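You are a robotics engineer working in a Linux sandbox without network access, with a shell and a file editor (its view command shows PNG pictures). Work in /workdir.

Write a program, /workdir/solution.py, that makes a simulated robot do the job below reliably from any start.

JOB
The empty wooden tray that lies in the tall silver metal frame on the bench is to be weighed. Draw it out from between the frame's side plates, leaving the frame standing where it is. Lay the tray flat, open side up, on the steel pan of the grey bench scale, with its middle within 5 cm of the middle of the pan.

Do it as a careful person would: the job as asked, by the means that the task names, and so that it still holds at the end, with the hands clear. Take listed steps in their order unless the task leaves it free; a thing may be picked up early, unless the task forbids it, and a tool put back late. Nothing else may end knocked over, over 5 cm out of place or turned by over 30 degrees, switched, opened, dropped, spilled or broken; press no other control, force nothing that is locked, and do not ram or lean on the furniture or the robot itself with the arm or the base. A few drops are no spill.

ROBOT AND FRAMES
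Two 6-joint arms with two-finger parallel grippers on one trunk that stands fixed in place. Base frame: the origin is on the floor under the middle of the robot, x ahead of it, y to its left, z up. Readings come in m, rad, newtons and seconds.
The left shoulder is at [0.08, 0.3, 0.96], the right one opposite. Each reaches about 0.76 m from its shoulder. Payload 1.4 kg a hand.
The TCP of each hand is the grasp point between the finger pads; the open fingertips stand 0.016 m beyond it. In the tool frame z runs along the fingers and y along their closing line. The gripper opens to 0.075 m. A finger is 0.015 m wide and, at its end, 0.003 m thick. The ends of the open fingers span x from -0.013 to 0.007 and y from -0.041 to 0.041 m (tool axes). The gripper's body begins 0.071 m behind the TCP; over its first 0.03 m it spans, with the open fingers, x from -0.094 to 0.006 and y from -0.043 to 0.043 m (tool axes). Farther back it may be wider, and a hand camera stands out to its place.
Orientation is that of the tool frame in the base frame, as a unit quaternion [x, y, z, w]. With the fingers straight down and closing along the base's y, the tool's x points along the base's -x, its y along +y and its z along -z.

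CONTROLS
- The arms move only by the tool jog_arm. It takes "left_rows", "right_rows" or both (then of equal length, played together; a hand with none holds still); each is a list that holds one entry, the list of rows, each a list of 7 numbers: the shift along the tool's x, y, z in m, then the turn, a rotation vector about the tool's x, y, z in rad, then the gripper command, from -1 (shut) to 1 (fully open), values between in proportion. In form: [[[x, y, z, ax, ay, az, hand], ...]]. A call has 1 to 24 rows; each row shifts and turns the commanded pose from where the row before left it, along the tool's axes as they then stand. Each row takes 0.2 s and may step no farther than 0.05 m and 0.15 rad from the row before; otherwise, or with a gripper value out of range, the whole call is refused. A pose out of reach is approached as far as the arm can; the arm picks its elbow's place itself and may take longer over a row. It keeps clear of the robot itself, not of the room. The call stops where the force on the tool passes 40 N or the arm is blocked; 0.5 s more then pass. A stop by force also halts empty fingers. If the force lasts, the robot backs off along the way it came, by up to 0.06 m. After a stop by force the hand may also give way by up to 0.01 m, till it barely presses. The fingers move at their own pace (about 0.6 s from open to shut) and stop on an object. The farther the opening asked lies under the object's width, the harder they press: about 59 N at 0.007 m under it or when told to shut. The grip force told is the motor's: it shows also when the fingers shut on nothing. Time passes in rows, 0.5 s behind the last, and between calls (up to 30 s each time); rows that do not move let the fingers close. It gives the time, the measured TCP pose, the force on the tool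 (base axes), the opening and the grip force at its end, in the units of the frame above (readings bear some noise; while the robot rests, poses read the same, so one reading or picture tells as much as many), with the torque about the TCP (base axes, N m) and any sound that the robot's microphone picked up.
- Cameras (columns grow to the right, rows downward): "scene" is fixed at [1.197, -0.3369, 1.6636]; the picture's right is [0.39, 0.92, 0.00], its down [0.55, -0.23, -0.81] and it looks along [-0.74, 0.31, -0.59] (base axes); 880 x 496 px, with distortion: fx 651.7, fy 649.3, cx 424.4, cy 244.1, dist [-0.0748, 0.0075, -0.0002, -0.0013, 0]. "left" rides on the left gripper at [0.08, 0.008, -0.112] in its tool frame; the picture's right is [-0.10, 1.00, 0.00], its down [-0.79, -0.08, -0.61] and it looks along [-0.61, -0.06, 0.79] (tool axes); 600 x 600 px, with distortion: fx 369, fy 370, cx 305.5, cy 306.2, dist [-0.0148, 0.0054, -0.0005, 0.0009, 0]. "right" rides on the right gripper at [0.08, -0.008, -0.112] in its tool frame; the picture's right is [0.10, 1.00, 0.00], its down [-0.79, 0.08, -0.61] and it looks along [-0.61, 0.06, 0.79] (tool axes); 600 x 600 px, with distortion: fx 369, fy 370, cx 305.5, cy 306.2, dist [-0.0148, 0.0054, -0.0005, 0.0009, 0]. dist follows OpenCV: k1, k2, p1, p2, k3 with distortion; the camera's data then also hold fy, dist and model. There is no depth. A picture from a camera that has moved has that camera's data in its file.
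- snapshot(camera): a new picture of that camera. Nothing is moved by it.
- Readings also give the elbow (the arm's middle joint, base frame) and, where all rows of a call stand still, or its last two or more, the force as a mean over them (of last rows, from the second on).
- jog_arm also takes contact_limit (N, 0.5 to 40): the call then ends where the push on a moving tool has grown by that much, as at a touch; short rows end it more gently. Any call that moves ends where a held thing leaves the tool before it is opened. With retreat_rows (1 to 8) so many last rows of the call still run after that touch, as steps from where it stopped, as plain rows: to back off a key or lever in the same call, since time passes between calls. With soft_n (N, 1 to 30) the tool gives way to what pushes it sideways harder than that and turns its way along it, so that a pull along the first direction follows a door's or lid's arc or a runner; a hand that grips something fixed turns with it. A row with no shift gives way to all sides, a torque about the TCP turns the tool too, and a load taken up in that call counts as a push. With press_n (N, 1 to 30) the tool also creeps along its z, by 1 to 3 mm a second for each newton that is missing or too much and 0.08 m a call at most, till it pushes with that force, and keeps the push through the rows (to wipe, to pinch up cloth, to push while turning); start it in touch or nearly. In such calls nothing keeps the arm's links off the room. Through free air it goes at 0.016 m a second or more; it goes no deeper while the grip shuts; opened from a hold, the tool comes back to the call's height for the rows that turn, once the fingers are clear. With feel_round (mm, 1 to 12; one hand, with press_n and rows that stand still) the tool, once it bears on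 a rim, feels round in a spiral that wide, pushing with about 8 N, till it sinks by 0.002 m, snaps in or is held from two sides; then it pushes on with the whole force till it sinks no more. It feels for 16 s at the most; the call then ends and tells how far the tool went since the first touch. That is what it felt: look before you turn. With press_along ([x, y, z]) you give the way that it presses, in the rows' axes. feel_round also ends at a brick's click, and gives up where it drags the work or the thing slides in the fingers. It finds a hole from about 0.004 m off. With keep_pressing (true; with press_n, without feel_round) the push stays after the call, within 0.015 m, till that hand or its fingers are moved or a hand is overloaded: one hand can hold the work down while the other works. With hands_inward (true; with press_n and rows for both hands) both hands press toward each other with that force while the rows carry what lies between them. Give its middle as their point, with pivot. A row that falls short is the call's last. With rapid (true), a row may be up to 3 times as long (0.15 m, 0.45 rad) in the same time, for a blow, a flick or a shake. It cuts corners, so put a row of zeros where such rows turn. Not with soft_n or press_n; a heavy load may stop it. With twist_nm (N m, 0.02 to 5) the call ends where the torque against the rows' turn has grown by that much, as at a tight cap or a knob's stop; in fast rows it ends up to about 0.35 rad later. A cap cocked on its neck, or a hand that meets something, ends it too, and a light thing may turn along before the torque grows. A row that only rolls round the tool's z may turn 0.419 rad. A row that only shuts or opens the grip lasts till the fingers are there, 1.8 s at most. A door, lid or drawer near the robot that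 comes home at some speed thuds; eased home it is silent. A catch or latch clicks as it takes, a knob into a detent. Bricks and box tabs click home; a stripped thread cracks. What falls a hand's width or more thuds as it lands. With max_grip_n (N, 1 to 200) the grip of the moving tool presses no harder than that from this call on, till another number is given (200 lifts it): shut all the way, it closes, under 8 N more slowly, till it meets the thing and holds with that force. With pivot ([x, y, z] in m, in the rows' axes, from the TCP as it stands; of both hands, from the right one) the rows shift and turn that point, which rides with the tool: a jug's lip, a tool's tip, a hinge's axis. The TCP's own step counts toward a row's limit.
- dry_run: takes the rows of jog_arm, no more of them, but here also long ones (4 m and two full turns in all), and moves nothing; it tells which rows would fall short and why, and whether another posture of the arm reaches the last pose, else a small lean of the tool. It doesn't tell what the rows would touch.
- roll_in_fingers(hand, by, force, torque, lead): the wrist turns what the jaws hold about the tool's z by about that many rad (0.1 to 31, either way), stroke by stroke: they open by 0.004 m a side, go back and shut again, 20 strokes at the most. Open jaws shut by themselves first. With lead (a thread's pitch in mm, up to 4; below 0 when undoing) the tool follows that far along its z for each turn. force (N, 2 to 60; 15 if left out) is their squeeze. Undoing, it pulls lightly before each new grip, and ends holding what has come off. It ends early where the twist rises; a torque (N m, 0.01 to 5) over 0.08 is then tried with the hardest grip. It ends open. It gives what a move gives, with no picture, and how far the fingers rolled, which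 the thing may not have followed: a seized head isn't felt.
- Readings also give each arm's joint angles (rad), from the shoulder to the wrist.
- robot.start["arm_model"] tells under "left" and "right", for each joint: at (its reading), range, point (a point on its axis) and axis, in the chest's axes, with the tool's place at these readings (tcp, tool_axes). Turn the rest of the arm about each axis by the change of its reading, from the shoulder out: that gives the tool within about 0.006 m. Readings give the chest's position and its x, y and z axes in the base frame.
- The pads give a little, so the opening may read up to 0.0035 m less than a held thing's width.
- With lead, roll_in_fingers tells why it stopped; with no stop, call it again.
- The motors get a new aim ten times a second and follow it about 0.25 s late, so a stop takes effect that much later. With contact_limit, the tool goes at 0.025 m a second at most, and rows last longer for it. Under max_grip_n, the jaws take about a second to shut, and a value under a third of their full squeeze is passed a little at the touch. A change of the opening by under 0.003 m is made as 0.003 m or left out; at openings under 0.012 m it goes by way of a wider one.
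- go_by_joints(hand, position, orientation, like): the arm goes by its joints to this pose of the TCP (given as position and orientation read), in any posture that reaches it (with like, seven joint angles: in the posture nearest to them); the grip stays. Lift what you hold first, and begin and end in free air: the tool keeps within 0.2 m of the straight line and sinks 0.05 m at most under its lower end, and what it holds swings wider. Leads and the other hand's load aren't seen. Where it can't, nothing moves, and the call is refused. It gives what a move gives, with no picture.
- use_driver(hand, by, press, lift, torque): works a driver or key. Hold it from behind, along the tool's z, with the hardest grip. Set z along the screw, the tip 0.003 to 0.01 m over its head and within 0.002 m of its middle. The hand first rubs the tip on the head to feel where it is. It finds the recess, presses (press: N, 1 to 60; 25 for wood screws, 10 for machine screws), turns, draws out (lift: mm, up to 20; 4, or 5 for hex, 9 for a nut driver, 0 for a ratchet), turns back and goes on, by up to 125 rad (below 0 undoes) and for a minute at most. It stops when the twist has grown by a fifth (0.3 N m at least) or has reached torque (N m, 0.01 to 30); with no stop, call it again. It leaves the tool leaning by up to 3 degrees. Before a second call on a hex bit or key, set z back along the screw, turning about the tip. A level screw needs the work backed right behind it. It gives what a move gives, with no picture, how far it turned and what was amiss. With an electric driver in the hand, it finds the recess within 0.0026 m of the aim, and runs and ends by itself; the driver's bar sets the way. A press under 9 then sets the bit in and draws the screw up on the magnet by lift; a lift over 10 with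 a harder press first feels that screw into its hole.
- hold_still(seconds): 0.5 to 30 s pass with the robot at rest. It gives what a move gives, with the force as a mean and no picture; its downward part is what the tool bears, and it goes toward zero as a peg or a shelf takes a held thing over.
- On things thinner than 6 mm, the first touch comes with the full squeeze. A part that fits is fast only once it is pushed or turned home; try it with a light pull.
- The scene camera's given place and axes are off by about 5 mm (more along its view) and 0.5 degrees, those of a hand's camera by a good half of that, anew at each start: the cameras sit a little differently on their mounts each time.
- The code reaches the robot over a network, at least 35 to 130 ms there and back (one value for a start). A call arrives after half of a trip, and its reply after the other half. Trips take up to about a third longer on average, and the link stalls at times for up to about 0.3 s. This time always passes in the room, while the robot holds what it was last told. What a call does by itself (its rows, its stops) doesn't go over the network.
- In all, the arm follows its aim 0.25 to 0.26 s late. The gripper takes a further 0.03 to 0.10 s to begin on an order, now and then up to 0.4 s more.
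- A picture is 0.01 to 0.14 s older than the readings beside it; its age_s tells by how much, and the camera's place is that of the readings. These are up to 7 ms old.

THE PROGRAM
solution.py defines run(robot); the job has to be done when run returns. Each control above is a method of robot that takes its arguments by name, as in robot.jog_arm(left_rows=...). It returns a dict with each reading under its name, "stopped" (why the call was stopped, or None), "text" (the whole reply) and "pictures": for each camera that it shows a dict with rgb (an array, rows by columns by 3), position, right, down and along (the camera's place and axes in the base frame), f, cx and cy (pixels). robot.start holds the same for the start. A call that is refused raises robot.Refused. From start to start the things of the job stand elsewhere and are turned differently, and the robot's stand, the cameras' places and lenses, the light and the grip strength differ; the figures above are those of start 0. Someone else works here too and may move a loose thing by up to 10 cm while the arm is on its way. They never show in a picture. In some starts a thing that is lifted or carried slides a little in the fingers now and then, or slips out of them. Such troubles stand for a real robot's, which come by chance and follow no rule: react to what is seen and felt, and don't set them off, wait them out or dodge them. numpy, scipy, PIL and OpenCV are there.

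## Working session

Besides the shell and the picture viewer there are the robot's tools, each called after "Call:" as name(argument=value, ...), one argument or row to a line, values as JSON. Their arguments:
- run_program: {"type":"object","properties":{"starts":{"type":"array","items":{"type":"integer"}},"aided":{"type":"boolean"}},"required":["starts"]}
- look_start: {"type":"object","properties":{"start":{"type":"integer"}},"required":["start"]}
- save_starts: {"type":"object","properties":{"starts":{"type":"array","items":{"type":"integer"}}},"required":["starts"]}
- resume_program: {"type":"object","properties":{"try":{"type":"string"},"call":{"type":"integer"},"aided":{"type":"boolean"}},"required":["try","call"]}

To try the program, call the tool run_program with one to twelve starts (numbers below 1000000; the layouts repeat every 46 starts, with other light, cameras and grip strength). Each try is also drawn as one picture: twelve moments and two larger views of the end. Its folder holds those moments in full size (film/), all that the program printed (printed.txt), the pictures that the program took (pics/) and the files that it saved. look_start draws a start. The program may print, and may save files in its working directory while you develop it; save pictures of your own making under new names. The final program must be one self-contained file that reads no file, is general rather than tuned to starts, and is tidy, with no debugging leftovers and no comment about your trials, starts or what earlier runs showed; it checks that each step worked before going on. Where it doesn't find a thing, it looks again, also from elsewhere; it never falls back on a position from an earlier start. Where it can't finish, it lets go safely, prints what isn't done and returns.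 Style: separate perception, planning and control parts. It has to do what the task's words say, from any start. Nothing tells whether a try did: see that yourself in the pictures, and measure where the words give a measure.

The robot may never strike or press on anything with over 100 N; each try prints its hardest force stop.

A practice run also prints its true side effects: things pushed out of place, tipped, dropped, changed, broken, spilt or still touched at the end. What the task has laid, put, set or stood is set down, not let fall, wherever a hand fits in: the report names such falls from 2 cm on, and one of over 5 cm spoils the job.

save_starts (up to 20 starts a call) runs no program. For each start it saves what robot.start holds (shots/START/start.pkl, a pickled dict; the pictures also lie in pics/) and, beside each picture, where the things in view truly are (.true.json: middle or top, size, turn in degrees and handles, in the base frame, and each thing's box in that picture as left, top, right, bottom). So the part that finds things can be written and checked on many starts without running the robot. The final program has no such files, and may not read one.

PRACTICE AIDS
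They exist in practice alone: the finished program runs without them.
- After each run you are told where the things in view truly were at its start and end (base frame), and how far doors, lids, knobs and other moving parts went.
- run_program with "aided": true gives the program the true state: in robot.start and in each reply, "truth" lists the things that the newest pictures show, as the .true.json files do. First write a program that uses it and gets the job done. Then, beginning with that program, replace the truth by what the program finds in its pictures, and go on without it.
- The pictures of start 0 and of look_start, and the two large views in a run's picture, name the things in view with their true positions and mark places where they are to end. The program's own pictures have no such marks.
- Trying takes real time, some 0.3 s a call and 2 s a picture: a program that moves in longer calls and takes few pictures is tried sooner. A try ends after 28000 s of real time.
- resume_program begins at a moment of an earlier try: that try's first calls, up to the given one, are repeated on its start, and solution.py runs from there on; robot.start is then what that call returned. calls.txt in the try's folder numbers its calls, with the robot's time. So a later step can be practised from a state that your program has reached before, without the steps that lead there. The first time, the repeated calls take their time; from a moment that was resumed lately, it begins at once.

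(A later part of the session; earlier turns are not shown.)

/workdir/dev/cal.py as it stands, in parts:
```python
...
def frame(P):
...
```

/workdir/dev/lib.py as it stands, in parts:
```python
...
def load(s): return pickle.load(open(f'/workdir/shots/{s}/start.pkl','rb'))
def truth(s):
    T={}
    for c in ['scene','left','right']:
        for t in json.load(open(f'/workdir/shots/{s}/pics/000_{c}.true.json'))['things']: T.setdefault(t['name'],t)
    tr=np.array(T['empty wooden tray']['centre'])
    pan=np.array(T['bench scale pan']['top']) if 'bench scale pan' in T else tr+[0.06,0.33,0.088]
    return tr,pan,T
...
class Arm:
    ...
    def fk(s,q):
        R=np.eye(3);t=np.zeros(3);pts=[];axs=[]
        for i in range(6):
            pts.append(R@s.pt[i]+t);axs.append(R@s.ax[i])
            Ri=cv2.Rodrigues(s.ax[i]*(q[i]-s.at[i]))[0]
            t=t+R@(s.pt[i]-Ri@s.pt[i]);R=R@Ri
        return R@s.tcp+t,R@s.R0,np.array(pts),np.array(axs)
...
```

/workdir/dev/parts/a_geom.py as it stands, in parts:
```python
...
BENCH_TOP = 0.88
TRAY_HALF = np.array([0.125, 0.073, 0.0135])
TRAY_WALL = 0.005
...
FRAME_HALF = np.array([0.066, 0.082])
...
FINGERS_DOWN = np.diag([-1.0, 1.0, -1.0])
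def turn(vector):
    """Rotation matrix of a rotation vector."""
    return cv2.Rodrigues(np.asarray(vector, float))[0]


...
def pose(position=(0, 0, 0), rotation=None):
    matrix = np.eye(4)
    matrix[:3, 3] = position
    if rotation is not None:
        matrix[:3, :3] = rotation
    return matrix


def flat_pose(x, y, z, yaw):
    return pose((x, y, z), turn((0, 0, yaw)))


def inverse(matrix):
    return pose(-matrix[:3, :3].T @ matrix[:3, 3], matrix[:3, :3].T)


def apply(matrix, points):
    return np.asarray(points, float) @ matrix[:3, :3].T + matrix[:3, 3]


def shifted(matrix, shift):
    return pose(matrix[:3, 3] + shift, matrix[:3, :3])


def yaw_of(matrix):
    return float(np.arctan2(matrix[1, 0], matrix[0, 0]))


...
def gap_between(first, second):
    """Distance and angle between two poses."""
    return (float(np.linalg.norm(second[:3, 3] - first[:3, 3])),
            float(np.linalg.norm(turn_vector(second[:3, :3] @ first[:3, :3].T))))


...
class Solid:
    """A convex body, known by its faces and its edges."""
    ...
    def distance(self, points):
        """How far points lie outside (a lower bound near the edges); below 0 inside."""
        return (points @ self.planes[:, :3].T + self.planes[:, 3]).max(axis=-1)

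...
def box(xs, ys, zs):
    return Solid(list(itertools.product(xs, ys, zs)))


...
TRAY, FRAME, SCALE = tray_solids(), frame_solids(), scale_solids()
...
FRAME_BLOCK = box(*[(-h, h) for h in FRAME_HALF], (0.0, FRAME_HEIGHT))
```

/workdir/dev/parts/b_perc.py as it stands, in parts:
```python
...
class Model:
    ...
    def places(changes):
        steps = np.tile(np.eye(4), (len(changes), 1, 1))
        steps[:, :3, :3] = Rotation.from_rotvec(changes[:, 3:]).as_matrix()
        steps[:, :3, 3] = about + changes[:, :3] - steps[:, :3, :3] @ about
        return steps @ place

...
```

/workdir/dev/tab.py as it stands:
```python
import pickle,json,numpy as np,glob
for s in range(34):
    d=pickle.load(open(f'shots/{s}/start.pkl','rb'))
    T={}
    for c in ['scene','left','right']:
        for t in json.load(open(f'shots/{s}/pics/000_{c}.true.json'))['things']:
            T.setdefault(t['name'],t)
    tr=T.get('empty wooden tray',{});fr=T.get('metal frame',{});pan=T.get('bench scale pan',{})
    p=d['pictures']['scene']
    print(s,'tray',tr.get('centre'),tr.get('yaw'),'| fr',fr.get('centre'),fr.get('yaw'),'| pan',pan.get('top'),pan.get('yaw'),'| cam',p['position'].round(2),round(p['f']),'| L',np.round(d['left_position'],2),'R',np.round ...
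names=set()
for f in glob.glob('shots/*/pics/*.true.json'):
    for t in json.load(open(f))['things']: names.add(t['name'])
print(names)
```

View /workdir/start0/pics/000_scene.png

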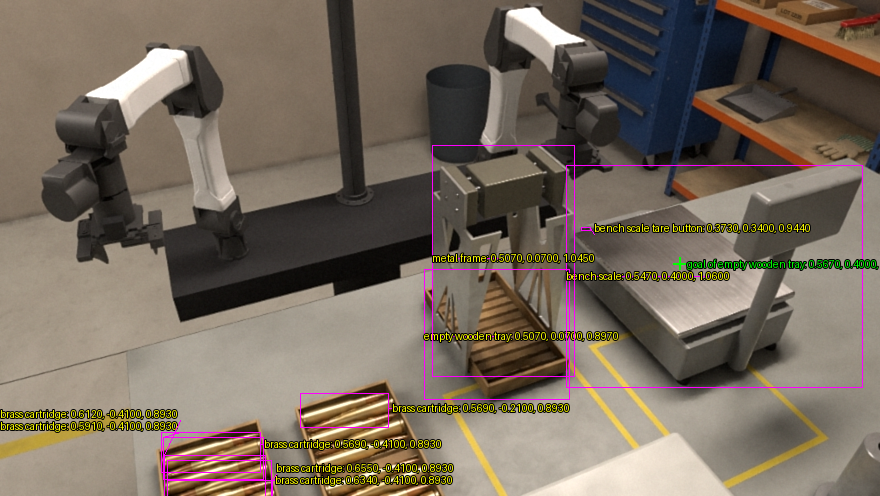

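View /workdir/runs/006_start18/film.png

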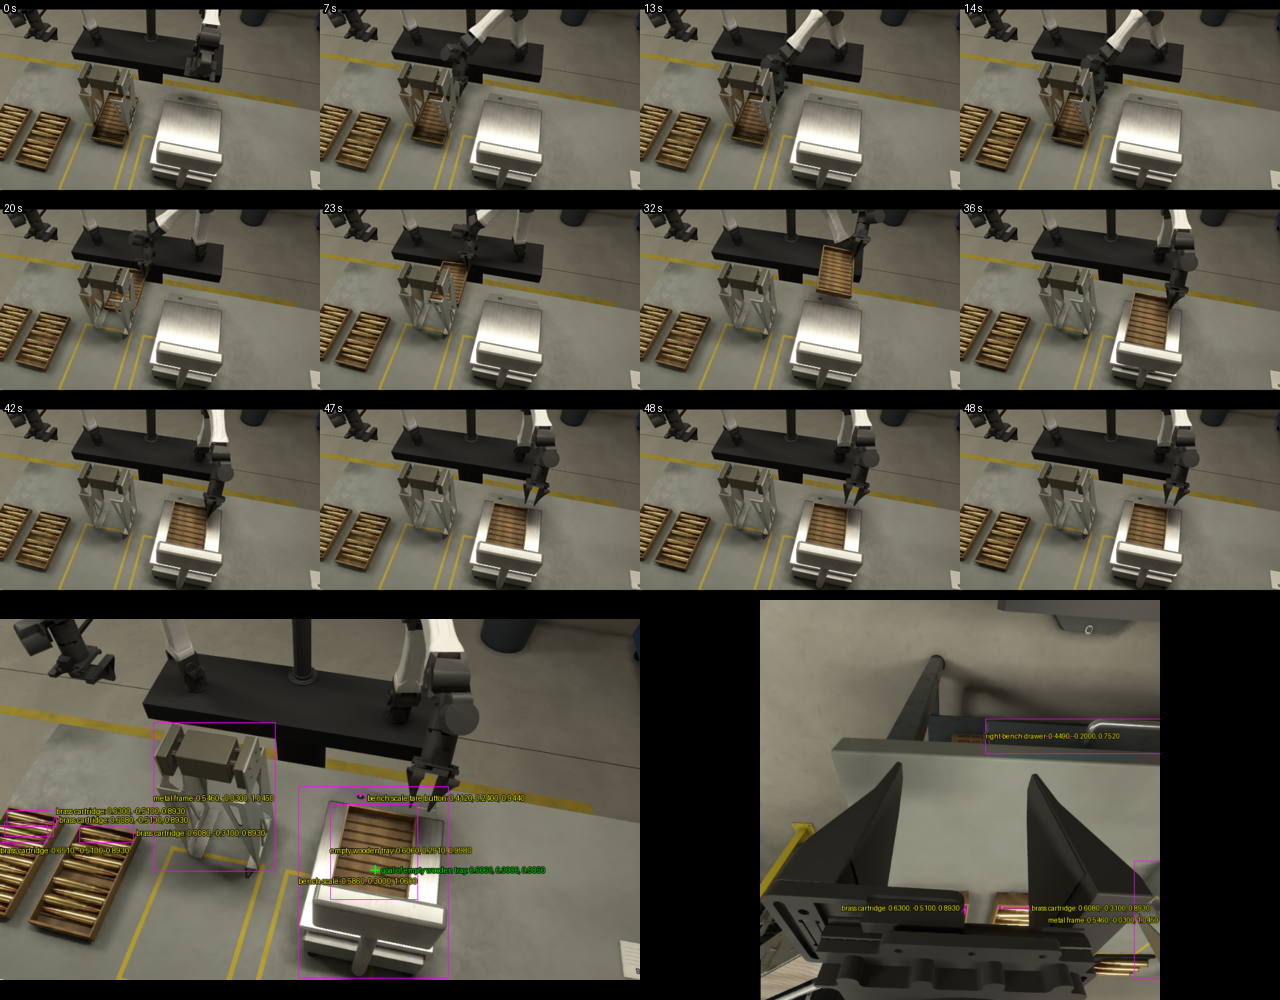

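```bash
cd /workdir; cat runs/006_start18/printed.txt | cut -c1-220; cd dev; python3 tab.py 2>/dev/null | head -0; cd ..; python3 dev/tab.py | cut -c1-230
```

```text
t 1.3 err mm [ 0.5  0.4 -0.7] deg [-0.0929  0.661  -0.1327] F [3.9, 1.9, 3.2] M [-0.07, 0.09, -0.1] open 0.075 []
t 3.9 err mm [-0.2  2.9 -0.7] deg [ 0.3601 -0.1343  0.0383] F [-2.2, 4.1, -1.8] M [0.03, 0.09, -0.08] open 0.0342 []
t 4.8 err mm [ 2.4 -1.6  2.7] deg [-0.1519 -0.4382  0.0568] F [-2.1, 4.0, -2.6] M [0.01, -0.02, -0.01] open 0.0342 []
snap far [([0.546, -0.03, 0.897], -90.0, 0), ([0.546, -0.03, 1.045], -90.0, 0)]
  fit 0.86 191 tcp in tray [-177.0318   76.1507   90.3902] rot [  0.9782 -46.4143  -0.6055]
  dp [-5.4318  7.2507 -5.8098] [ 1.2615  3.0226 -0.1974]
t 7.2 err mm [-3.4318 -1.1493  2.8902] deg [-0.113   0.0746  0.3097] F [-2.7, 1.3, 0.6] M [0.05, 0.04, 0.06] open 0.0342 []
t 8.0 err mm [ 1.1682 -1.9493  3.4902] deg [-0.576  -0.5451 -0.0377] F [0.9, -2.4, 2.0] M [0.09, 0.01, 0.05] open 0.0342 []
snap near [([0.546, -0.03, 0.897], -90.0, 0), ([0.546, -0.03, 1.045], -90.0, 0)]
  fit 0.96 199 tcp in tray [-122.7928   67.4987   50.6051] rot [ -1.2385 -49.5696  -0.3123]
  dp [-5.3928  6.1987 -7.1949] [ 0.8978  2.9807 -0.9624]
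t 10.0 err mm [-0.9928 -0.1013 -2.2949] deg [ 0.2633  0.1837 -0.114 ] F [-5.1, 2.9, 1.7] M [0.06, 0.15, 0.0] open 0.0342 []
t 10.8 err mm [ 1.5072  0.0987 -0.9949] deg [-0.0895 -0.3802  0.1   ] F [-4.9, 4.5, 1.0] M [0.0, -0.04, 0.07] open 0.0342 []
snap near [([0.546, -0.03, 0.897], -90.0, 0), ([0.546, -0.03, 1.045], -90.0, 0)]
  fit 0.93 169 tcp in tray [-102.4358   71.284    11.8842] rot [ -0.1832 -49.3199   0.3964]
grip 0.0036 53.7
snap closed [([0.546, -0.029, 0.897], -90.0, 0), ([0.546, -0.03, 1.045], -90.0, 0)]
  fit 0.98 155 tcp in tray [-102.2253   70.3695   11.9947] rot [ -0.1893 -49.3613   0.4617]
snap  [([0.546, -0.029, 0.897], -90.0, 0), ([0.546, -0.03, 1.045], -90.0, 0)]
t 15.7 err mm [ 4.9 -1.8 -2.2] deg [-0.2507 -0.2534  0.5168] F [4.0, -3.7, 0.7] M [0.01, 0.03, -0.04] open 0.0036 []
snap pull1 [([0.501, -0.027, 0.898], -89.0, 0), ([0.546, -0.03, 1.045], -90.0, 0)]
  fit 0.93 147 tcp in tray [-102.0765   70.2262   12.0849] rot [ -0.0436 -49.2669   0.6773]
t 18.0 err mm [-1.1  1.1 -0.5] deg [-0.4181  0.6577 -0.4654] F [3.0, -2.0, -0.9] M [-0.11, -0.15, -0.05] open 0.0036 []
snap pull2 [([0.441, -0.025, 0.898], -90.0, 0), ([0.546, -0.03, 1.045], -90.0, 0)]
  fit 0.99 155 tcp in tray [-102.0804   70.2252   12.0879] rot [ -0.0622 -49.2032   0.4955]
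t 20.2 err mm [-2.2 -1.2 -0.4] deg [ 0.1495  0.2546 -0.3111] F [2.5, -3.6, -1.9] M [-0.11, -0.05, -0.07] open 0.0036 []
snap pull3 [([0.387, -0.025, 0.898], -90.0, 1), ([0.546, -0.03, 1.045], -90.0, 0)]
  fit 0.93 146 tcp in tray [-103.6224   69.9754   12.2555] rot [  0.1222 -49.2084   0.5514]
t 22.6 err mm [-0.3  0.2 -1.9] deg [0.6623 0.6734 0.1935] F [1.8, -2.5, -1.6] M [-0.13, 0.02, -0.03] open 0.0036 []
snap pull4 [([0.338, -0.02, 0.896], -89.0, 2), ([0.546, -0.03, 1.045], -90.0, 0)]
  fit 0.89 140 tcp in tray [-104.2392   70.3331   12.435 ] rot [  0.1929 -49.2074   0.3026]
snap  [([0.338, -0.02, 0.896], -89.0, 2), ([0.546, -0.03, 1.045], -90.0, 0)]
t 25.4 err mm [-5.5  9.2 -8.1] deg [ 2.7003  1.2965 -0.851 ] F [1.3, 5.0, -6.1] M [0.06, 0.11, 0.0] open 0.0036 []
snap up [([0.329, -0.015, 1.024], -90.0, 4), ([0.546, -0.03, 1.045], -90.0, 0)]
  fit 0.96 151 tcp in tray [-105.8921   70.48     12.4082] rot [ -0.0131 -49.1459   0.4301]
snap  [([0.329, -0.015, 1.024], -90.0, 4), ([0.546, -0.03, 1.045], -90.0, 0)]
[0.51, 2.57, -3.91]
t 32.0 err mm [-10.2     -2.0013 -11.9949] deg [-1.9947  0.507   1.1868] F [-3.6, 2.1, -4.7] M [0.13, 0.13, -0.11] open 0.0036 []
t 35.1 err mm [-1.1928 -4.6013  6.8051] deg [ 0.146   0.9227 -0.0618] F [-6.5, -0.6, -5.9] M [0.12, 0.06, -0.06] open 0.0036 []
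snap over [([0.601, 0.288, 1.057], -90.0, 5), ([0.546, -0.03, 1.045], -90.0, 0)]
  fit 0.99 161 tcp in tray [-104.9697   70.5209   10.7773] rot [ -0.4882 -53.2028   0.6004]
snap  [([0.601, 0.288, 1.057], -90.0, 5), ([0.546, -0.03, 1.045], -90.0, 0)]
t 37.3 err mm [ 1.3072 -0.5013  0.7051] deg [-0.2123  0.7661 -0.1087] F [1.3, -0.1, 1.2] M [0.12, 0.31, 0.02] open 0.0036 []
snap down0.02 [([0.603, 0.29, 1.021], -90.0, 5), ([0.546, -0.03, 1.045], -90.0, 0)]
  fit 1.0 163 tcp in tray [-105.1941   70.4527   11.1037] rot [ -0.5875 -53.2146   0.4441]
t 39.0 err mm [ 3.4072  0.8987 -2.5949] deg [ 0.1042 -0.1014  0.0511] F [3.9, 0.4, 0.0] M [0.08, 0.21, 0.09] open 0.0036 []
snap down0.01 [([0.606, 0.292, 1.009], -90.0, 4), ([0.546, -0.03, 1.045], -90.0, 0)]
  fit 0.98 160 tcp in tray [-105.5255   70.5909   11.2275] rot [ -0.5017 -53.0839   0.4254]
t 40.4 err mm [3.6072 1.0987 3.2051] deg [ 0.2672 -1.2794  0.0109] F [4.8, 0.7, 0.5] M [0.11, 0.11, 0.06] open 0.0036 []
snap down0 [([0.607, 0.292, 1.006], -90.0, 3), ([0.546, -0.03, 1.045], -90.0, 0)]
  fit 0.99 161 tcp in tray [-104.8901   70.7865   11.2733] rot [ -0.5348 -53.2096   0.3768]
t 42.1 err mm [ 3.4072 -0.3013  7.4051] deg [ 0.4262 -1.8933 -0.0358] F [5.5, 1.2, 1.8] M [0.13, -0.05, 0.05] open 0.0036 []
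snap down-0.007 [([0.607, 0.292, 1.004], -90.0, 3), ([0.546, -0.03, 1.045], -90.0, 0)]
  fit 0.96 158 tcp in tray [-105.0395   70.3994   11.6633] rot [ -0.3583 -53.1856   0.4333]
t 43.7 err mm [ 3.6072  0.4987 12.7051] deg [ 0.3768 -1.9946  0.0676] F [1.4, 0.1, 3.0] M [0.13, -0.05, 0.09] open 0.0036 []
snap down-0.014 [([0.607, 0.292, 1.004], -90.0, 3), ([0.546, -0.03, 1.045], -90.0, 0)]
  fit 0.95 155 tcp in tray [-105.1152   71.0034   11.5488] rot [ -0.4768 -53.1338   0.5206]
grip 0.0335 0.1
t 47.4 err mm [ -0.2928   0.0987 -12.9949] deg [-1.1914  1.5279  0.044 ] F [-0.2, -1.0, -3.8] M [0.05, -0.12, 0.08] open 0.0335 []
snap  [([0.606, 0.291, 0.998], -90.0, 0), ([0.546, -0.03, 1.045], -90.0, 0)]
snap  [([0.606, 0.291, 0.998], -90.0, 0), ([0.546, -0.03, 1.045], -90.0, 0)]
0 tray [0.507, 0.07, 0.897] -90.0 | fr [0.507, 0.07, 1.045] -90.0 | pan [0.567, 0.4, 0.985] -90.0 | cam [ 1.2  -0.34  1.66] 652 | L [0.31 0.3  1.03] R [ 0.24 -0.46  1.03] ch 0.96 [0.146, 0.25, 0.027]
1 tray [0.63, -0.241, 0.897] -90.0 | fr [0.63, -0.241, 1.045] -90.0 | pan [0.69, 0.089, 0.985] -90.0 | cam [ 0.66 -0.71  1.64] 557 | L [0.3  0.3  0.89] R [ 0.31 -0.3   0.88] ch 0.96 [0.146, 0.25, 0.027]
2 tray [0.518, -0.03, 0.897] -90.0 | fr None None | pan [0.574, 0.3, 0.98] -90.0 | cam [1.   0.23 1.81] 652 | L [0.3  0.25 0.89] R [ 0.31 -0.3   0.88] ch 0.96 [0.146, 0.25, 0.027]
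3 tray [0.481, 0.02, 0.897] -90.0 | fr None None | pan [0.541, 0.35, 0.985] -90.0 | cam [ 1.04 -0.03  1.77] 652 | L [0.24 0.46 1.03] R [ 0.3  -0.3   0.88] ch 0.96 [0.146, 0.25, 0.027]
4 tray [0.517, 0.07, 0.897] -90.0 | fr None None | pan None None | cam [ 0.54 -0.61  1.67] 652 | L [0.24 0.46 1.03] R [ 0.31 -0.3   0.88] ch 0.96 [0.146, 0.25, 0.027]
5 tray [0.58, -0.275, 0.897] -90.0 | fr [0.58, -0.275, 1.045] -90.0 | pan [0.64, 0.055, 0.985] -90.0 | cam [ 1.23 -0.43  1.56] 648 | L [0.31 0.3  1.03] R [ 0.24 -0.46  1.03] ch 0.96 [0.146, 0.25, 0.027]
6 tray [0.498, 0.02, 0.897] -90.0 | fr None None | pan [0.558, 0.35, 0.985] -90.0 | cam [ 1.03 -0.36  1.65] 652 | L [0.24 0.46 1.03] R [ 0.31 -0.3   0.88] ch 0.96 [0.146, 0.25, 0.027]
7 tray [0.614, -0.13, 0.897] -90.0 | fr None None | pan [0.674, 0.2, 0.985] -90.0 | cam [1.14 0.03 1.78] 652 | L [0.31 0.3  1.03] R [ 0.24 -0.47  1.03] ch 0.96 [0.146, 0.25, 0.027]
8 tray [0.555, -0.18, 0.897] -90.0 | fr [0.555, -0.18, 1.045] -90.0 | pan [0.615, 0.15, 0.985] -90.0 | cam [ 1.13 -0.46  1.52] 607 | L [0.31 0.3  0.89] R [ 0.31 -0.3   0.88] ch 0.96 [0.146, 0.25, 0.027]
9 tray [0.675, -0.13, 0.897] -90.0 | fr None None | pan [0.735, 0.2, 0.985] -90.0 | cam [ 1.16 -0.27  1.73] 600 | L [0.31 0.3  0.89] R [ 0.31 -0.3   0.88] ch 0.96 [0.146, 0.25, 0.027]
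10 tray [0.46, -0.08, 0.897] -90.0 | fr [0.46, -0.08, 1.045] -90.0 | pan [0.516, 0.25, 0.979] -90.0 | cam [ 0.47 -0.48  1.78] 595 | L [0.24 0.46 1.03] R [ 0.31 -0.3   0.88] ch 0.96 [0.146, 0.25, 0.027]
11 tray [0.479, -0.13, 0.897] -90.0 | fr [0.479, -0.13, 1.045] -90.0 | pan [0.539, 0.2, 0.985] -90.0 | cam [ 0.47 -0.93  2.01] 652 | L [0.3  0.3  1.03] R [ 0.23 -0.46  1.03] ch 0.96 [0.146, 0.25, 0.027]
12 tray [0.587, -0.13, 0.897] -90.0 | fr [0.587, -0.13, 1.045] -90.0 | pan [0.647, 0.2, 0.985] -90.0 | cam [ 1.16 -0.36  1.61] 620 | L [0.31 0.3  0.88] R [ 0.31 -0.3   0.88] ch 0.96 [0.146, 0.25, 0.027]
13 tray [0.518, 0.02, 0.897] -90.0 | fr None None | pan [0.578, 0.35, 0.985] -90.0 | cam [ 1.04 -0.08  1.78] 652 | L [0.24 0.46 1.03] R [ 0.3  -0.3   0.88] ch 0.96 [0.146, 0.25, 0.027]
14 tray [0.503, 0.02, 0.897] -90.0 | fr [0.503, 0.02, 1.045] -90.0 | pan [0.563, 0.35, 0.985] -90.0 | cam [ 0.49 -0.56  1.72] 649 | L [0.24 0.46 1.03] R [ 0.31 -0.3   0.88] ch 0.96 [0.146, 0.25, 0.027]
15 tray [0.605, -0.18, 0.897] -90.0 | fr [0.605, -0.18, 1.045] -90.0 | pan [0.665, 0.15, 0.985] -90.0 | cam [ 1.08 -0.3   1.73] 585 | L [0.31 0.3  0.89] R [ 0.4  -0.3   0.88] ch 0.96 [0.146, 0.25, 0.027]
16 tray [0.63, -0.034, 0.897] -90.0 | fr None None | pan [0.69, 0.296, 0.985] -90.0 | cam [ 1.25 -0.24  1.65] 652 | L [0.31 0.3  0.88] R [ 0.31 -0.3   0.88] ch 0.96 [0.146, 0.25, 0.027]
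17 tray [0.495, 0.02, 0.897] -90.0 | fr None None | pan [0.555, 0.35, 0.985] -90.0 | cam [ 1.07 -0.08  1.74] 652 | L [0.23 0.46 1.03] R [ 0.31 -0.3   0.88] ch 0.96 [0.146, 0.25, 0.027]
18 tray [0.546, -0.03, 0.897] -90.0 | fr [0.546, -0.03, 1.045] -90.0 | pan [0.606, 0.3, 0.985] -90.0 | cam [1.02 0.26 1.84] 652 | L [0.31 0.3  1.03] R [ 0.24 -0.46  1.03] ch 0.96 [0.146, 0.25, 0.027]
19 tray [0.494, 0.12, 0.897] -90.0 | fr None None | pan [0.554, 0.45, 0.985] -90.0 | cam [ 1.22 -0.16  1.58] 652 | L [0.24 0.46 1.03] R [ 0.31 -0.3   0.88] ch 0.96 [0.146, 0.25, 0.027]
20 tray [0.537, -0.03, 0.897] -90.0 | fr None None | pan [0.597, 0.3, 0.985] -90.0 | cam [-0.17  0.47  2.05] 652 | L [0.29 0.38 0.88] R [ 0.31 -0.3   0.88] ch 0.96 [0.146, 0.25, 0.027]
21 tray [0.497, 0.02, 0.897] -90.0 | fr None None | pan [0.557, 0.35, 0.985] -90.0 | cam [ 1.2  -0.09  1.6 ] 652 | L [0.24 0.46 1.03] R [ 0.31 -0.3   0.88] ch 0.96 [0.146, 0.25, 0.027]
22 tray [0.521, -0.08, 0.897] -90.0 | fr [0.521, -0.08, 1.045] -90.0 | pan [0.581, 0.25, 0.985] -90.0 | cam [ 1.2  -0.46  1.96] 652 | L [0.24 0.46 1.03] R [ 0.31 -0.3   0.88] ch 0.96 [0.146, 0.25, 0.027]
23 tray [0.68, -0.276, 0.897] -90.0 | fr [0.68, -0.276, 1.045] -90.0 | pan [0.74, 0.054, 0.985] -90.0 | cam [ 1.37 -0.47  1.99] 652 | L [0.31 0.3  0.89] R [ 0.31 -0.3   0.89] ch 0.96 [0.146, 0.25, 0.027]
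24 tray [0.665, -0.18, 0.897] -90.0 | fr [0.665, -0.18, 1.045] -90.0 | pan [0.725, 0.15, 0.985] -90.0 | cam [ 0.06 -0.5   1.63] 460 | L [0.31 0.3  0.88] R [ 0.31 -0.3   0.88] ch 0.96 [0.146, 0.25, 0.027]
25 tray [0.508, 0.07, 0.897] -90.0 | fr None None | pan [0.564, 0.4, 0.979] -90.0 | cam [ 1.18 -0.11  1.63] 652 | L [0.24 0.46 1.03] R [ 0.31 -0.3   0.88] ch 0.96 [0.146, 0.25, 0.027]
26 tray [0.463, -0.08, 0.897] -90.0 | fr [0.463, -0.08, 1.045] -90.0 | pan [0.523, 0.25, 0.985] -90.0 | cam [ 1.17 -0.3   2.09] 652 | L [0.31 0.3  1.03] R [ 0.24 -0.46  1.03] ch 0.96 [0.146, 0.25, 0.027]
27 tray [0.63, -0.242, 0.897] -90.0 | fr [0.63, -0.242, 1.045] -90.0 | pan [0.69, 0.088, 0.985] -90.0 | cam [ 1.14 -0.5   1.58] 560 | L [0.3  0.3  0.89] R [ 0.31 -0.3   0.88] ch 0.96 [0.146, 0.25, 0.027]
28 tray [0.624, -0.13, 0.897] -90.0 | fr None None | pan [0.684, 0.2, 0.985] -90.0 | cam [0.56 0.56 1.78] 634 | L [0.3  0.3  1.03] R [ 0.24 -0.46  1.03] ch 0.96 [0.146, 0.25, 0.027]
29 tray [0.502, 0.02, 0.897] -90.0 | fr None None | pan [0.562, 0.35, 0.985] -90.0 | cam [ 1.14 -0.19  1.63] 652 | L [0.24 0.46 1.03] R [ 0.31 -0.3   0.88] ch 0.96 [0.146, 0.25, 0.027]
30 tray [0.467, -0.23, 0.897] -90.0 | fr [0.467, -0.23, 1.045] -90.0 | pan [0.527, 0.1, 0.985] -90.0 | cam [ 1.   -0.31  1.74] 608 | L [0.31 0.3  1.03] R [ 0.24 -0.46  1.03] ch 0.96 [0.146, 0.25, 0.027]
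31 tray [0.544, -0.13, 0.897] -90.0 | fr None None | pan [0.604, 0.2, 0.985] -90.0 | cam [0.53 0.59 1.72] 623 | L [0.31 0.3  1.03] R [ 0.24 -0.46  1.03] ch 0.96 [0.146, 0.25, 0.027]
32 tray [0.658, -0.03, 0.897] -90.0 | fr [0.658, -0.03, 1.045] -90.0 | pan None None | cam [1.24 0.22 1.74] 652 | L [0.4  0.3  0.89] R [ 0.4  -0.3   0.88] ch 0.96 [0.146, 0.25, 0.027]
33 tray [0.511, 0.07, 0.897] -90.0 | fr None None | pan [0.567, 0.4, 0.979] -90.0 | cam [-0.05  0.3   1.83] 652 | L [0.24 0.46 1.03] R [ 0.31 -0.3   0.88] ch 0.96 [0.146, 0.25, 0.027]
{'part-filled wooden tray', 'left bench drawer', 'metal frame', 'brass cartridge', 'bench scale tare button', 'right bench drawer', 'bench scale', 'full wooden tray', 'bench scale pan', 'empty wooden tray'}
```

```bash
cd /workdir/dev; cat mont.py; python3 mont.py 4 ../runs/006_start18/pics/0{04,11,17,19,22,24,27,33,36,40,45,48}_left.png; ls ../runs/006_start18/pics | tail -8
```

```text
import sys,cv2,numpy as np,glob
fs=[]
for a in sys.argv[2:]: fs+=sorted(glob.glob(a))
n=int(sys.argv[1]); ims=[cv2.imread(f) for f in fs]
h=max(i.shape[0] for i in ims); w=max(i.shape[1] for i in ims)
out=[]
for f,i in zip(fs,ims):
    o=np.zeros((h,w,3),np.uint8); o[:i.shape[0],:i.shape[1]]=i; cv2.putText(o,f.split('/')[-1],(5,20),0,0.6,(0,255,255),1); out.append(o)
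while len(out)%n: out.append(np.zeros((h,w,3),np.uint8))
cv2.imwrite('/workdir/dev/a.jpg',np.vstack([np.hstack(out[i:i+n]) for i in range(0,len(out),n)]),[1,90])
043_left.json
043_left.png
045_left.json
045_left.png
049_left.json
049_left.png
050_scene.json
050_scene.png
```

View /workdir/dev/a.jpg

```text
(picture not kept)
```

```bash
cd /workdir/dev; cat > parts/c_plan.py <<'EOF'


# ======================================================================================
# Planning
# ======================================================================================

COMFORT = 0.04                 # a clearance beyond which nothing more is gained
FRAME_GAP = 0.018              # the drawn-out tray's end is to be this far from the frame
FIRST_LIFT = 0.035
HOVER = 0.04                   # height over the pan at which carrying ends
POST_GAP = 0.008               # the tray's aim lies this far from the pan's middle, away from the post
PITCHES = np.radians([25, 38, 49, 52, 55])

BENCH = box((0.27, 1.5), (-1.5, 1.5), (0.6, BENCH_TOP))
STAND = box((-0.15, 0.15), (-0.43, 0.43), (0.6, 0.85))
MAST = (np.array([-0.06, 0, 0.85]), np.array([-0.06, 0, 1.8]), 0.027)
TRAY_BLOCK = box(*[(-h, h) for h in TRAY_HALF])

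# Balls (x, y, z, radius) that cover the half-open hand with its camera, and the tray.
HAND_BALLS = np.array([(x, s * y, z, radius) for x, y, z, radius in (
    (0.0, 0.018, 0.008, 0.008), (-0.014, 0.02, -0.025, 0.017), (-0.079, 0.03, -0.062, 0.011),
    (0.0, 0.03, -0.062, 0.012), (-0.079, 0.03, -0.088, 0.015), (-0.009, 0.03, -0.088, 0.015),
    (-0.044, 0.012, -0.105, 0.04), (0.04, 0.006, -0.125, 0.014), (0.085, 0.008, -0.119, 0.021)) for s in (1, -1)])
TRAY_BALLS = np.array([(x, y, 0.0, TRAY_HALF[2]) for i, x in enumerate(np.linspace(-0.115, 0.115, 10))
                       for j, y in enumerate(np.linspace(-0.063, 0.063, 6)) if i in (0, 9) or j in (0, 5)])

# Where things are: 4 x 4 poses in the base frame.
Layout = collections.namedtuple("Layout", "frame scale tray")
# Which hand takes the tray, the tool's pose on it, and the tray's heading on the pan.
Plan = collections.namedtuple("Plan", "side grip heading")


def tools_at(stances):
    """Tool poses for rows of (x, y, z, heading, forward pitch), the closing line lying level."""
    stances = np.asarray(stances, float).reshape(-1, 5)
    tools = np.tile(np.eye(4), (len(stances), 1, 1))
    tools[:, :3, :3] = Rotation.from_euler("ZY", stances[:, 3:] * (1, -1)).as_matrix() @ FINGERS_DOWN
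    tools[:, :3, 3] = stances[:, :3]
    return tools


def stance_of(tool):
    heading = np.arctan2(-tool[0, 1], tool[1, 1])
    ahead = tool[0, 2] * np.cos(heading) + tool[1, 2] * np.sin(heading)
    return np.r_[tool[:3, 3], heading, np.arctan2(ahead, -tool[2, 2])]


def dot(first, second):
    return (first * second).sum(axis=-1)


def carried(places, balls):
    """Balls given in a thing's own axes, for each of its poses."""
    middles = balls[:, :3] @ places[:, :3, :3].transpose(0, 2, 1) + places[:, None, :3, 3]
    return np.concatenate([middles, np.broadcast_to(balls[:, 3:], middles.shape[:2] + (1,))], axis=2)


def gap_to_solids(balls, solids, place=np.eye(4)):
    middles = apply(inverse(place), balls[..., :3])
    return np.min([(solid.distance(middles) - balls[..., 3]).min(axis=1) for solid in solids], axis=0)


def gap_to_rod(balls, one_end, other_end, radius):
    one_end, span = (np.reshape(v, (-1, 1, 3)) for v in (one_end, other_end - one_end))
    offsets = balls[..., :3] - one_end
    part = np.clip(dot(offsets, span) / dot(span, span), 0, 1)
    return (np.linalg.norm(offsets - part[..., None] * span, axis=2) - balls[..., 3]).min(axis=1) - radius


class Arm:
    """Closed-form kinematics of a turret, three hinges in its upright plane and two wrist joints."""

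    def __init__(self, start, side):
        model, moving = start["arm_model"][side], [0, 1, 3, 4, 5, 6]
        chest = pose(start["chest position"], np.array(start["chest axes"], float).T)
        points = apply(chest, model["point"])[moving]
        axes = np.array(model["axis"])[moving] @ chest[:3, :3].T
        tool = chest @ pose(model["tcp"], np.array(model["tool_axes"], float).T)
        wrist = points[5] + axes[5] * dot(axes[5], points[4] - points[5])
        self.turret = np.r_[points[0, :2], points[1, 2]]
        self.lengths = np.linalg.norm(np.diff([self.turret, *points[1:4], wrist], axis=0), axis=1)
        self.wrist = apply(inverse(tool), wrist)
        self.ranges = np.array(model["range"])[moving] - np.array(model["at"])[moving, None]
        self.first_angles, own_axes, _, _ = self._solve(tool[None])
        self.signs = np.sign(dot(own_axes[0], axes))
        outward = np.sign(self.turret[1]) * np.radians(50)
        self.rest = tools_at([*(self.turret + turn((0, 0, outward)) @ (0.29, 0, 0.11)), outward, np.radians(25)])[0]

    def _solve(self, tools):
        """Angles and axes of the joints, (shoulder, elbow, knuckle, wrist), and the reach to spare."""
        offset, upper, fore, link = self.lengths
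        fingers = tools[:, :3, 2]
        wrist = tools[:, :3, :3] @ self.wrist + tools[:, :3, 3]
        azimuth = np.arctan2(wrist[:, 1] - self.turret[1], wrist[:, 0] - self.turret[0])
        ahead = np.stack([np.cos(azimuth), np.sin(azimuth), 0 * azimuth], axis=1)
        up = np.broadcast_to([0, 0, 1.0], ahead.shape)
        across = np.cross(up, ahead)

        def lean(vectors):
            return np.arctan2(dot(vectors, ahead), vectors[:, 2])

        def leaning(angles):
            return np.sin(angles)[:, None] * ahead + np.cos(angles)[:, None] * up

        shoulder = self.turret + offset * ahead
        knuckle = wrist - link * leaning(lean(fingers))
        span = np.linalg.norm(knuckle - shoulder, axis=1)
        first = lean(knuckle - shoulder) - np.arccos(np.clip(
            (upper ** 2 + span ** 2 - fore ** 2) / (2 * upper * span), -1, 1))
        elbow = shoulder + upper * leaning(first)
        second, third = lean(knuckle - elbow), lean(fingers)
        swing_axis = np.cross(leaning(third), across)
        angles = [azimuth, first, second - first, third - second, np.arcsin(np.clip(dot(fingers, across), -1, 1)),
                  np.arctan2(dot(tools[:, :3, 1], swing_axis), -dot(tools[:, :3, 0], swing_axis))]
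        return (np.stack(angles, axis=1), np.stack([up, across, across, across, swing_axis, fingers], axis=1),
                (shoulder, elbow, knuckle, wrist), upper + fore - span)

    def posture(self, tools):
        """The joints' room (as metres), the reach to spare, the arm's four corners and its balls."""
        angles, axes, corners, reach = self._solve(tools)
        change = self.signs * ((angles - self.first_angles + np.pi) % (2 * np.pi) - np.pi)
        play = np.minimum(change - self.ranges[:, 0], self.ranges[:, 1] - change).min(axis=1)
        _, elbow, knuckle, wrist = corners
        middles = [elbow, (2 * elbow + knuckle) / 3, (elbow + 2 * knuckle) / 3, knuckle,
                   wrist + 0.035 * axes[:, 4], wrist - 0.035 * axes[:, 4]]
        radii = np.broadcast_to(np.array([0.05, 0.035, 0.035, 0.045, 0.035, 0.035])[:, None], (len(tools), 6, 1))
        return 0.2 * play, reach, corners, np.concatenate([np.stack(middles, axis=1), radii], axis=2)

    def solids(self, tool):
        """The links as rough solids in the base frame, to tell what they hide from a camera."""
        corners = [corner[0] for corner in self._solve(tool[None])[2]] + [apply(tool, (-0.044, 0, -0.1))]
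        star = 0.05 * np.r_[np.eye(3), -np.eye(3)]
        return [Solid(np.r_[a + star, b + star]) for a, b in zip(corners, corners[1:])]


def crowding(room):
    """0 where all clearances are comfortable, 1 for each that is used up, far more beyond that."""
    return (np.maximum(1 - room / COMFORT, 0) ** 2 + 40 * np.maximum(-room / COMFORT, 0)).sum(axis=-1)


def grip_choices():
    """Tool poses in the tray's frame that pinch a wall at its rim, the hand leaning along the wall."""
    stances = []
    for quarter, side, pitch in itertools.product(range(4), (1, -1), PITCHES):
        length, width = TRAY_HALF[:2] if quarter % 2 == 0 else TRAY_HALF[1::-1]
        rear = -length + max(0.021, TRAY_WALL + 0.016 * np.tan(pitch))
        for along in (rear, rear / 2, 0.0):
            point = turn((0, 0, quarter * np.pi / 2)) @ (along, side * (width - TRAY_WALL / 2), TRAY_HALF[2] - 0.001)
            stances.append([*point, quarter * np.pi / 2, pitch])
    return tools_at(stances)


def backed_off(tool, back, up):
    """A tool pose moved against its heading and upward."""
    heading = stance_of(tool)[3]
    return shifted(tool, (-back * np.cos(heading), -back * np.sin(heading), up))


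def way_in(grasp):
    """Poses from which the hand looks at the tray, from far to near."""
    return [backed_off(grasp, 0.07, 0.08), backed_off(grasp, 0.018, 0.035)]


def way_clear(grasp):
    return [backed_off(grasp, 0.012, 0.035), backed_off(grasp, 0.05, 0.06)]


def draw_out(layout):
    """The shift that takes the tray out of the frame toward the robot; none if it lies outside."""
    corners = apply(inverse(layout.frame) @ layout.tray, TRAY_BLOCK.corners)
    low, high = corners.min(axis=0), corners.max(axis=0)
    if abs(low[1] + high[1]) / 2 > FRAME_HALF[1] or low[0] > FRAME_HALF[0]:
        return np.zeros(3)
    return -layout.frame[:3, 0] * max(0.0, high[0] + FRAME_HALF[0] + FRAME_GAP)


def on_pan(scale, heading, height=0.0):
    """The tray's pose on the pan (or over it) for a heading in the base frame."""
    return scale @ flat_pose(-POST_GAP, 0, TRAY_HALF[2] + height, heading - yaw_of(scale))


class Planner:
    """Chooses hand, grip and routes by the room that they leave to the things and to the robot."""

    def __init__(self, start):
        self.arms = {side: Arm(start, side) for side in ("left", "right")}
        self.random = np.random.default_rng(0)

    def room(self, side, tools, layout, grip=None, free=True):
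        """Clearances, one row for each tool pose.

        With a grip the tray rides with the tool. Unless `free`, the hand is at the tray and the
        tray is at what bears it, so those gaps don't count.
        """
        play, reach, (shoulder, elbow, _, _), arm = self.arms[side].posture(tools)
        hand = carried(tools, HAND_BALLS)
        tray = hand[:, :0] if grip is None else carried(tools @ inverse(grip), TRAY_BALLS)
        outer = np.concatenate([hand, tray, arm[:, 4:]], axis=1)
        loose = np.concatenate([hand, arm] + [tray] * free, axis=1)
        gaps = [play, 2 * reach, gap_to_rod(outer, shoulder, elbow, 0.035), gap_to_rod(outer, *MAST),
                gap_to_solids(outer, [STAND]), gap_to_solids(loose, [BENCH])]
        for name, other in self.arms.items():
            top = 0.0 if name == side else 0.3
            gaps.append(gap_to_rod(outer, other.turret - (0, 0, 0.11), other.turret + (0, 0, top), 0.045))
        if layout.frame is not None:
            gaps.append(gap_to_solids(loose, [FRAME_BLOCK], layout.frame))
        if layout.scale is not None:
            gaps.append(gap_to_solids(loose, SCALE[:2], layout.scale))
            gaps.append(gap_to_solids(np.concatenate([loose, tray], axis=1), SCALE[2:], layout.scale))
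        if layout.tray is not None and grip is None and free:
            gaps.append(gap_to_solids(loose, [TRAY_BLOCK], layout.tray))
        return np.stack(gaps, axis=1)

    def route(self, side, start, goal, layout, grip=None):
        """A short and roomy way between two tool poses: its poses, its cost and its least clearance."""
        ends = np.array([stance_of(start), stance_of(goal)])
        weights = np.array([1, 1, 1, 0.15, 0.15 if grip is None else 0.5])
        scatter = np.array([0.09, 0.09, 0.05, 0.5, 0.25 if grip is None else 0.04])
        knots, steps = np.linspace(0, 1, 5), np.linspace(0, 1, 33)
        between = np.array([np.interp(steps, knots, unit) for unit in np.eye(5)]).T
        bends = np.sin(np.pi * np.outer(knots, [1, 2, 3])) / [1, 2, 3]

        def judged(routes):
            stances = between @ routes
            room = self.room(side, tools_at(stances), layout, grip).reshape(len(routes), len(steps), -1)
            lengths = np.linalg.norm(np.diff(stances, axis=1) * weights, axis=2)
            crowded = crowding(room)
            costs = (lengths * (1 + 2 * (crowded[:, 1:] + crowded[:, :-1]))).sum(axis=1)
            return costs + 0.05 * crowded[:, 1:-1].max(axis=1), room[:, 1:-1].min(axis=(1, 2))

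        best = (ends[0] + np.outer(knots, ends[1] - ends[0]))[None]
        costs, least = judged(best)
        for size in np.geomspace(1.0, 0.08, 12) if least[0] < COMFORT else ():
            changes = bends @ self.random.normal(size=(60, 3, 5)) * scatter * size
            tried = best[self.random.integers(len(best), size=len(changes))] + changes
            best, costs, least = (np.concatenate(pair) for pair in zip((best, costs, least), (tried, *judged(tried))))
            best, costs, least = (values[np.argsort(costs)[:5]] for values in (best, costs, least))
        return list(tools_at(best[0, 1:-1])) + [goal], float(costs[0]), float(least[0])

    def pickup_cost(self, side, grip, layout):
        grasp, shift = layout.tray @ grip, draw_out(layout)
        if grasp[2, 2] > -0.3:
            return np.inf
        drawn = [shifted(grasp, part * shift) for part in np.linspace(0, 1, 5)]
        drawn.append(shifted(drawn[-1], (0, 0, FIRST_LIFT)))
        room = np.r_[self.room(side, np.array(way_in(grasp)), layout, free=False),
                     self.room(side, np.array(drawn), layout, grip, free=False)]
        return crowding(room.min(axis=0)) if room.min() > -0.004 else np.inf

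    def set_down_costs(self, side, grip, headings, layout):
        """For each heading of the tray on the pan; square to the pan is liked best."""
        tools = np.array([on_pan(layout.scale, heading, height) @ grip
                          for heading in headings for height in (0.0, HOVER)])
        room = self.room(side, tools, layout, grip, free=False).reshape(len(headings), 2, -1).min(axis=1)
        askew = headings - yaw_of(layout.scale)
        costs = crowding(room) + 0.3 * np.abs(np.sin(2 * askew)) + 0.2 * np.abs(np.sin(askew))
        return np.where(room.min(axis=1) > -0.002, costs, np.inf)

    def choose(self, layout, shunned=()):
        """The best plan to bring the tray to the pan, or None; plans like the shunned ones come last."""
        headings = yaw_of(layout.scale) + np.radians(np.arange(-180, 180, 10))
        options = []
        for side, grip in itertools.product(self.arms, grip_choices()):
            cost = self.pickup_cost(side, grip, layout)
            if np.isfinite(cost):
                cost += 5 * np.linalg.norm(grip[:2, 3])
                cost += sum(0.5 for old in shunned if old.side == side and gap_between(old.grip, grip)[0] < 0.02)
                turned = np.abs((headings - yaw_of(layout.tray) + np.pi) % (2 * np.pi) - np.pi)
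                costs = cost + self.set_down_costs(side, grip, headings, layout) + 0.2 * turned
                options += [(costs[k], Plan(side, grip, headings[k])) for k in np.argsort(costs)[:1]]
        routed = []
        for cost, plan in sorted(options, key=lambda option: option[0])[:8]:
            if not np.isfinite(cost) or len(routed) == 3:
                break
            lifted = shifted(layout.tray @ plan.grip, draw_out(layout) + (0, 0, FIRST_LIFT))
            _, length, least = self.route(plan.side, lifted, on_pan(layout.scale, plan.heading, HOVER) @ plan.grip,
                                          layout, plan.grip)
            if least > 0:
                routed.append((cost + length, plan))
        return min(routed, key=lambda option: option[0])[1] if routed else None
EOF
cat > t5.py <<'EOF'
from vis import *
import sys
st=L.load(0); P=Planner(st)
# check IK against numeric FK
rng=np.random.default_rng(1)
for side in('left','right'):
    A=L.Arm(st,side); a=P.arms[side]; errs=[]
    for _ in range(300):
        q=np.array([rng.uniform(-1.5,1.5),rng.uniform(-.3,1.2),rng.uniform(.5,2.3),rng.uniform(-.5,1.5),rng.uniform(.5,2.6),rng.uniform(-2,2)])
        p,R,pts,axs=A.fk(q)
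        ang,_,cor,reach=a._solve(pose(p,R)[None])
        ch=a.signs*((ang-a.first_angles+np.pi)%(2*np.pi)-np.pi)
        errs.append(ch[0]+A.at-q)
    print(side,np.percentile(np.abs(errs),90,axis=0),a.lengths,a.wrist,a.rest[:3,3])
names='play reach upper mast stand bench tL tR frame pan post'.split()
for s in (map(int,sys.argv[1:]) if len(sys.argv)>1 else range(34)):
    tr,pan,_=L.truth(s); P=Planner(L.load(s))
    lay=Layout(pose([*tr[:2],.88]),pose(pan),pose(tr+[0,0,.0005]))
    t0=time.time(); pl=P.choose(lay); dt=time.time()-t0
    if pl is None: print(s,tr,'NONE'); continue
    g=lay.tray@pl.grip; sh=draw_out(lay)
    r1=P.room(pl.side,np.array([shifted(g,k*sh) for k in np.linspace(0,1,8)]+[shifted(g,sh+(0,0,FIRST_LIFT))]),lay,pl.grip,False).min(0)
    goal=on_pan(lay.scale,pl.heading,HOVER)@pl.grip
    way,c,least=P.route(pl.side,shifted(g,sh+(0,0,FIRST_LIFT)),goal,lay,pl.grip)
    r2=P.room(pl.side,np.array([goal,shifted(goal,(0,0,-HOVER))]),lay,pl.grip,False).min(0)
    f=lambda r:' '.join(f'{n}:{v*1e3:.0f}' for n,v in zip(names,r) if v<0.03 and n not in('bench','pan'))
    s5=stance_of(pl.grip)
    print(s,tr[:2],pl.side,s5[:2],np.degrees(s5[3:]).round(),'hd',round(np.degrees(pl.heading)),'| pull',f(r1),'| set',f(r2),'| route %.2f %.0f'%(c,least*1e3),'%.1fs'%dt)
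EOF
python3 t5.py
```

```text
left [0.0001 0.0004 0.0007 0.0005 0.0002 0.0002] [0.02   0.264  0.2522 0.074 ] [-0.044  -0.     -0.1663] [0.2462 0.5223 1.0698]
right [0.0002 0.0004 0.0006 0.0004 0.0001 0.0003] [0.02   0.264  0.2522 0.074 ] [-0.044  -0.     -0.1663] [ 0.2462 -0.5221  1.0698]
0 [0.507 0.07 ] left [-0.1016  0.0705] [-0. 49.] hd 0 | pull frame:20 | set  | route 0.77 19 3.3s
1 [ 0.63  -0.241] right [-0.0971 -0.0705] [-0. 55.] hd 10 | pull frame:17 | set reach:10 | route 0.64 18 2.2s
2 [ 0.518 -0.03 ] left [-0.1016  0.0705] [-0. 49.] hd 0 | pull frame:20 | set  | route 0.67 20 3.3s
3 [0.481 0.02 ] left [-0.1016  0.0705] [-0. 49.] hd 0 | pull frame:20 | set  | route 0.74 23 3.3s
4 [0.517 0.07 ] left [-0.1016  0.0705] [-0. 49.] hd 0 | pull frame:20 | set  | route 0.73 20 3.3s
5 [ 0.58  -0.275] right [-0.1016  0.0705] [-0. 49.] hd 50 | pull frame:20 | set  | route 0.62 24 3.4s
6 [0.498 0.02 ] left [-0.0995  0.0705] [-0. 52.] hd 0 | pull frame:19 | set  | route 0.71 24 3.6s
7 [ 0.614 -0.13 ] left [-0.1016  0.0705] [-0. 49.] hd 0 | pull frame:20 | set  | route 0.61 19 3.3s
8 [ 0.555 -0.18 ] left [-0.1016  0.0705] [-0. 49.] hd 0 | pull frame:20 | set  | route 0.61 19 3.4s
9 [ 0.675 -0.13 ] left [-0.0995  0.0705] [-0. 52.] hd 0 | pull frame:19 | set  | route 0.62 19 3.3s
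10 [ 0.46 -0.08] left [-0.0971 -0.0705] [-0. 55.] hd 0 | pull frame:17 | set  | route 1.18 7 3.4s
11 [ 0.479 -0.13 ] left [-0.1016  0.0705] [-0. 49.] hd 0 | pull frame:20 | set  | route 0.66 17 3.4s
12 [ 0.587 -0.13 ] left [-0.1016  0.0705] [-0. 49.] hd 0 | pull frame:20 | set  | route 0.64 19 3.1s
13 [0.518 0.02 ] left [-0.0995  0.0705] [-0. 52.] hd 0 | pull frame:19 | set  | route 0.68 21 3.0s
14 [0.503 0.02 ] left [-0.1016  0.0705] [-0. 49.] hd 0 | pull frame:20 | set  | route 0.71 24 3.1s
15 [ 0.605 -0.18 ] left [-0.1016  0.0705] [-0. 49.] hd 0 | pull frame:20 | set  | route 0.61 19 3.1s
16 [ 0.63  -0.034] left [-0.1016  0.0705] [-0. 49.] hd 0 | pull frame:20 | set  | route 0.62 18 3.4s
17 [0.495 0.02 ] left [-0.1016  0.0705] [-0. 49.] hd 0 | pull frame:20 | set  | route 0.70 21 3.2s
18 [ 0.546 -0.03 ] left [-0.1016  0.0705] [-0. 49.] hd 0 | pull frame:20 | set  | route 0.68 21 3.3s
19 [0.494 0.12 ] left [-0.0995 -0.0705] [-0. 52.] hd 0 | pull frame:19 | set  | route 1.03 14 3.6s
20 [ 0.537 -0.03 ] left [-0.1016  0.0705] [-0. 49.] hd 0 | pull frame:20 | set  | route 0.66 20 3.6s
21 [0.497 0.02 ] left [-0.1016  0.0705] [-0. 49.] hd 0 | pull frame:20 | set  | route 0.69 20 3.5s
22 [ 0.521 -0.08 ] left [-0.1016  0.0705] [-0. 49.] hd 0 | pull frame:20 | set  | route 0.66 23 3.5s
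23 [ 0.68  -0.276  0.897] NONE
24 [ 0.665 -0.18 ] left [-0.0971  0.0705] [-0. 55.] hd 0 | pull reach:1 frame:17 | set  | route 0.62 22 1.4s
25 [0.508 0.07 ] left [-0.0995  0.0705] [-0. 52.] hd 0 | pull frame:19 | set  | route 0.77 25 3.5s
26 [ 0.463 -0.08 ] left [-0.0971 -0.0705] [-0. 55.] hd 0 | pull frame:17 | set  | route 1.22 10 3.6s
27 [ 0.63  -0.242] right [-0.0971 -0.0705] [-0. 55.] hd 10 | pull frame:17 | set reach:11 | route 0.64 18 2.4s
28 [ 0.624 -0.13 ] left [-0.1016  0.0705] [-0. 49.] hd 0 | pull frame:20 | set  | route 0.61 19 3.6s
29 [0.502 0.02 ] left [-0.1016  0.0705] [-0. 49.] hd 0 | pull frame:20 | set  | route 0.68 20 3.6s
30 [ 0.467 -0.23 ] left [-0.0995  0.0705] [-0. 52.] hd 0 | pull play:29 tR:25 frame:19 | set  | route 0.79 16 3.7s
31 [ 0.544 -0.13 ] left [-0.1016  0.0705] [-0. 49.] hd 0 | pull frame:20 | set  | route 0.65 22 3.5s
32 [ 0.658 -0.03 ] left [-0.1016  0.0705] [-0. 49.] hd 0 | pull frame:20 | set  | route 0.61 19 3.6s
33 [0.511 0.07 ] left [-0.1016  0.0705] [-0. 49.] hd 0 | pull frame:20 | set  | route 0.70 19 3.7s
```

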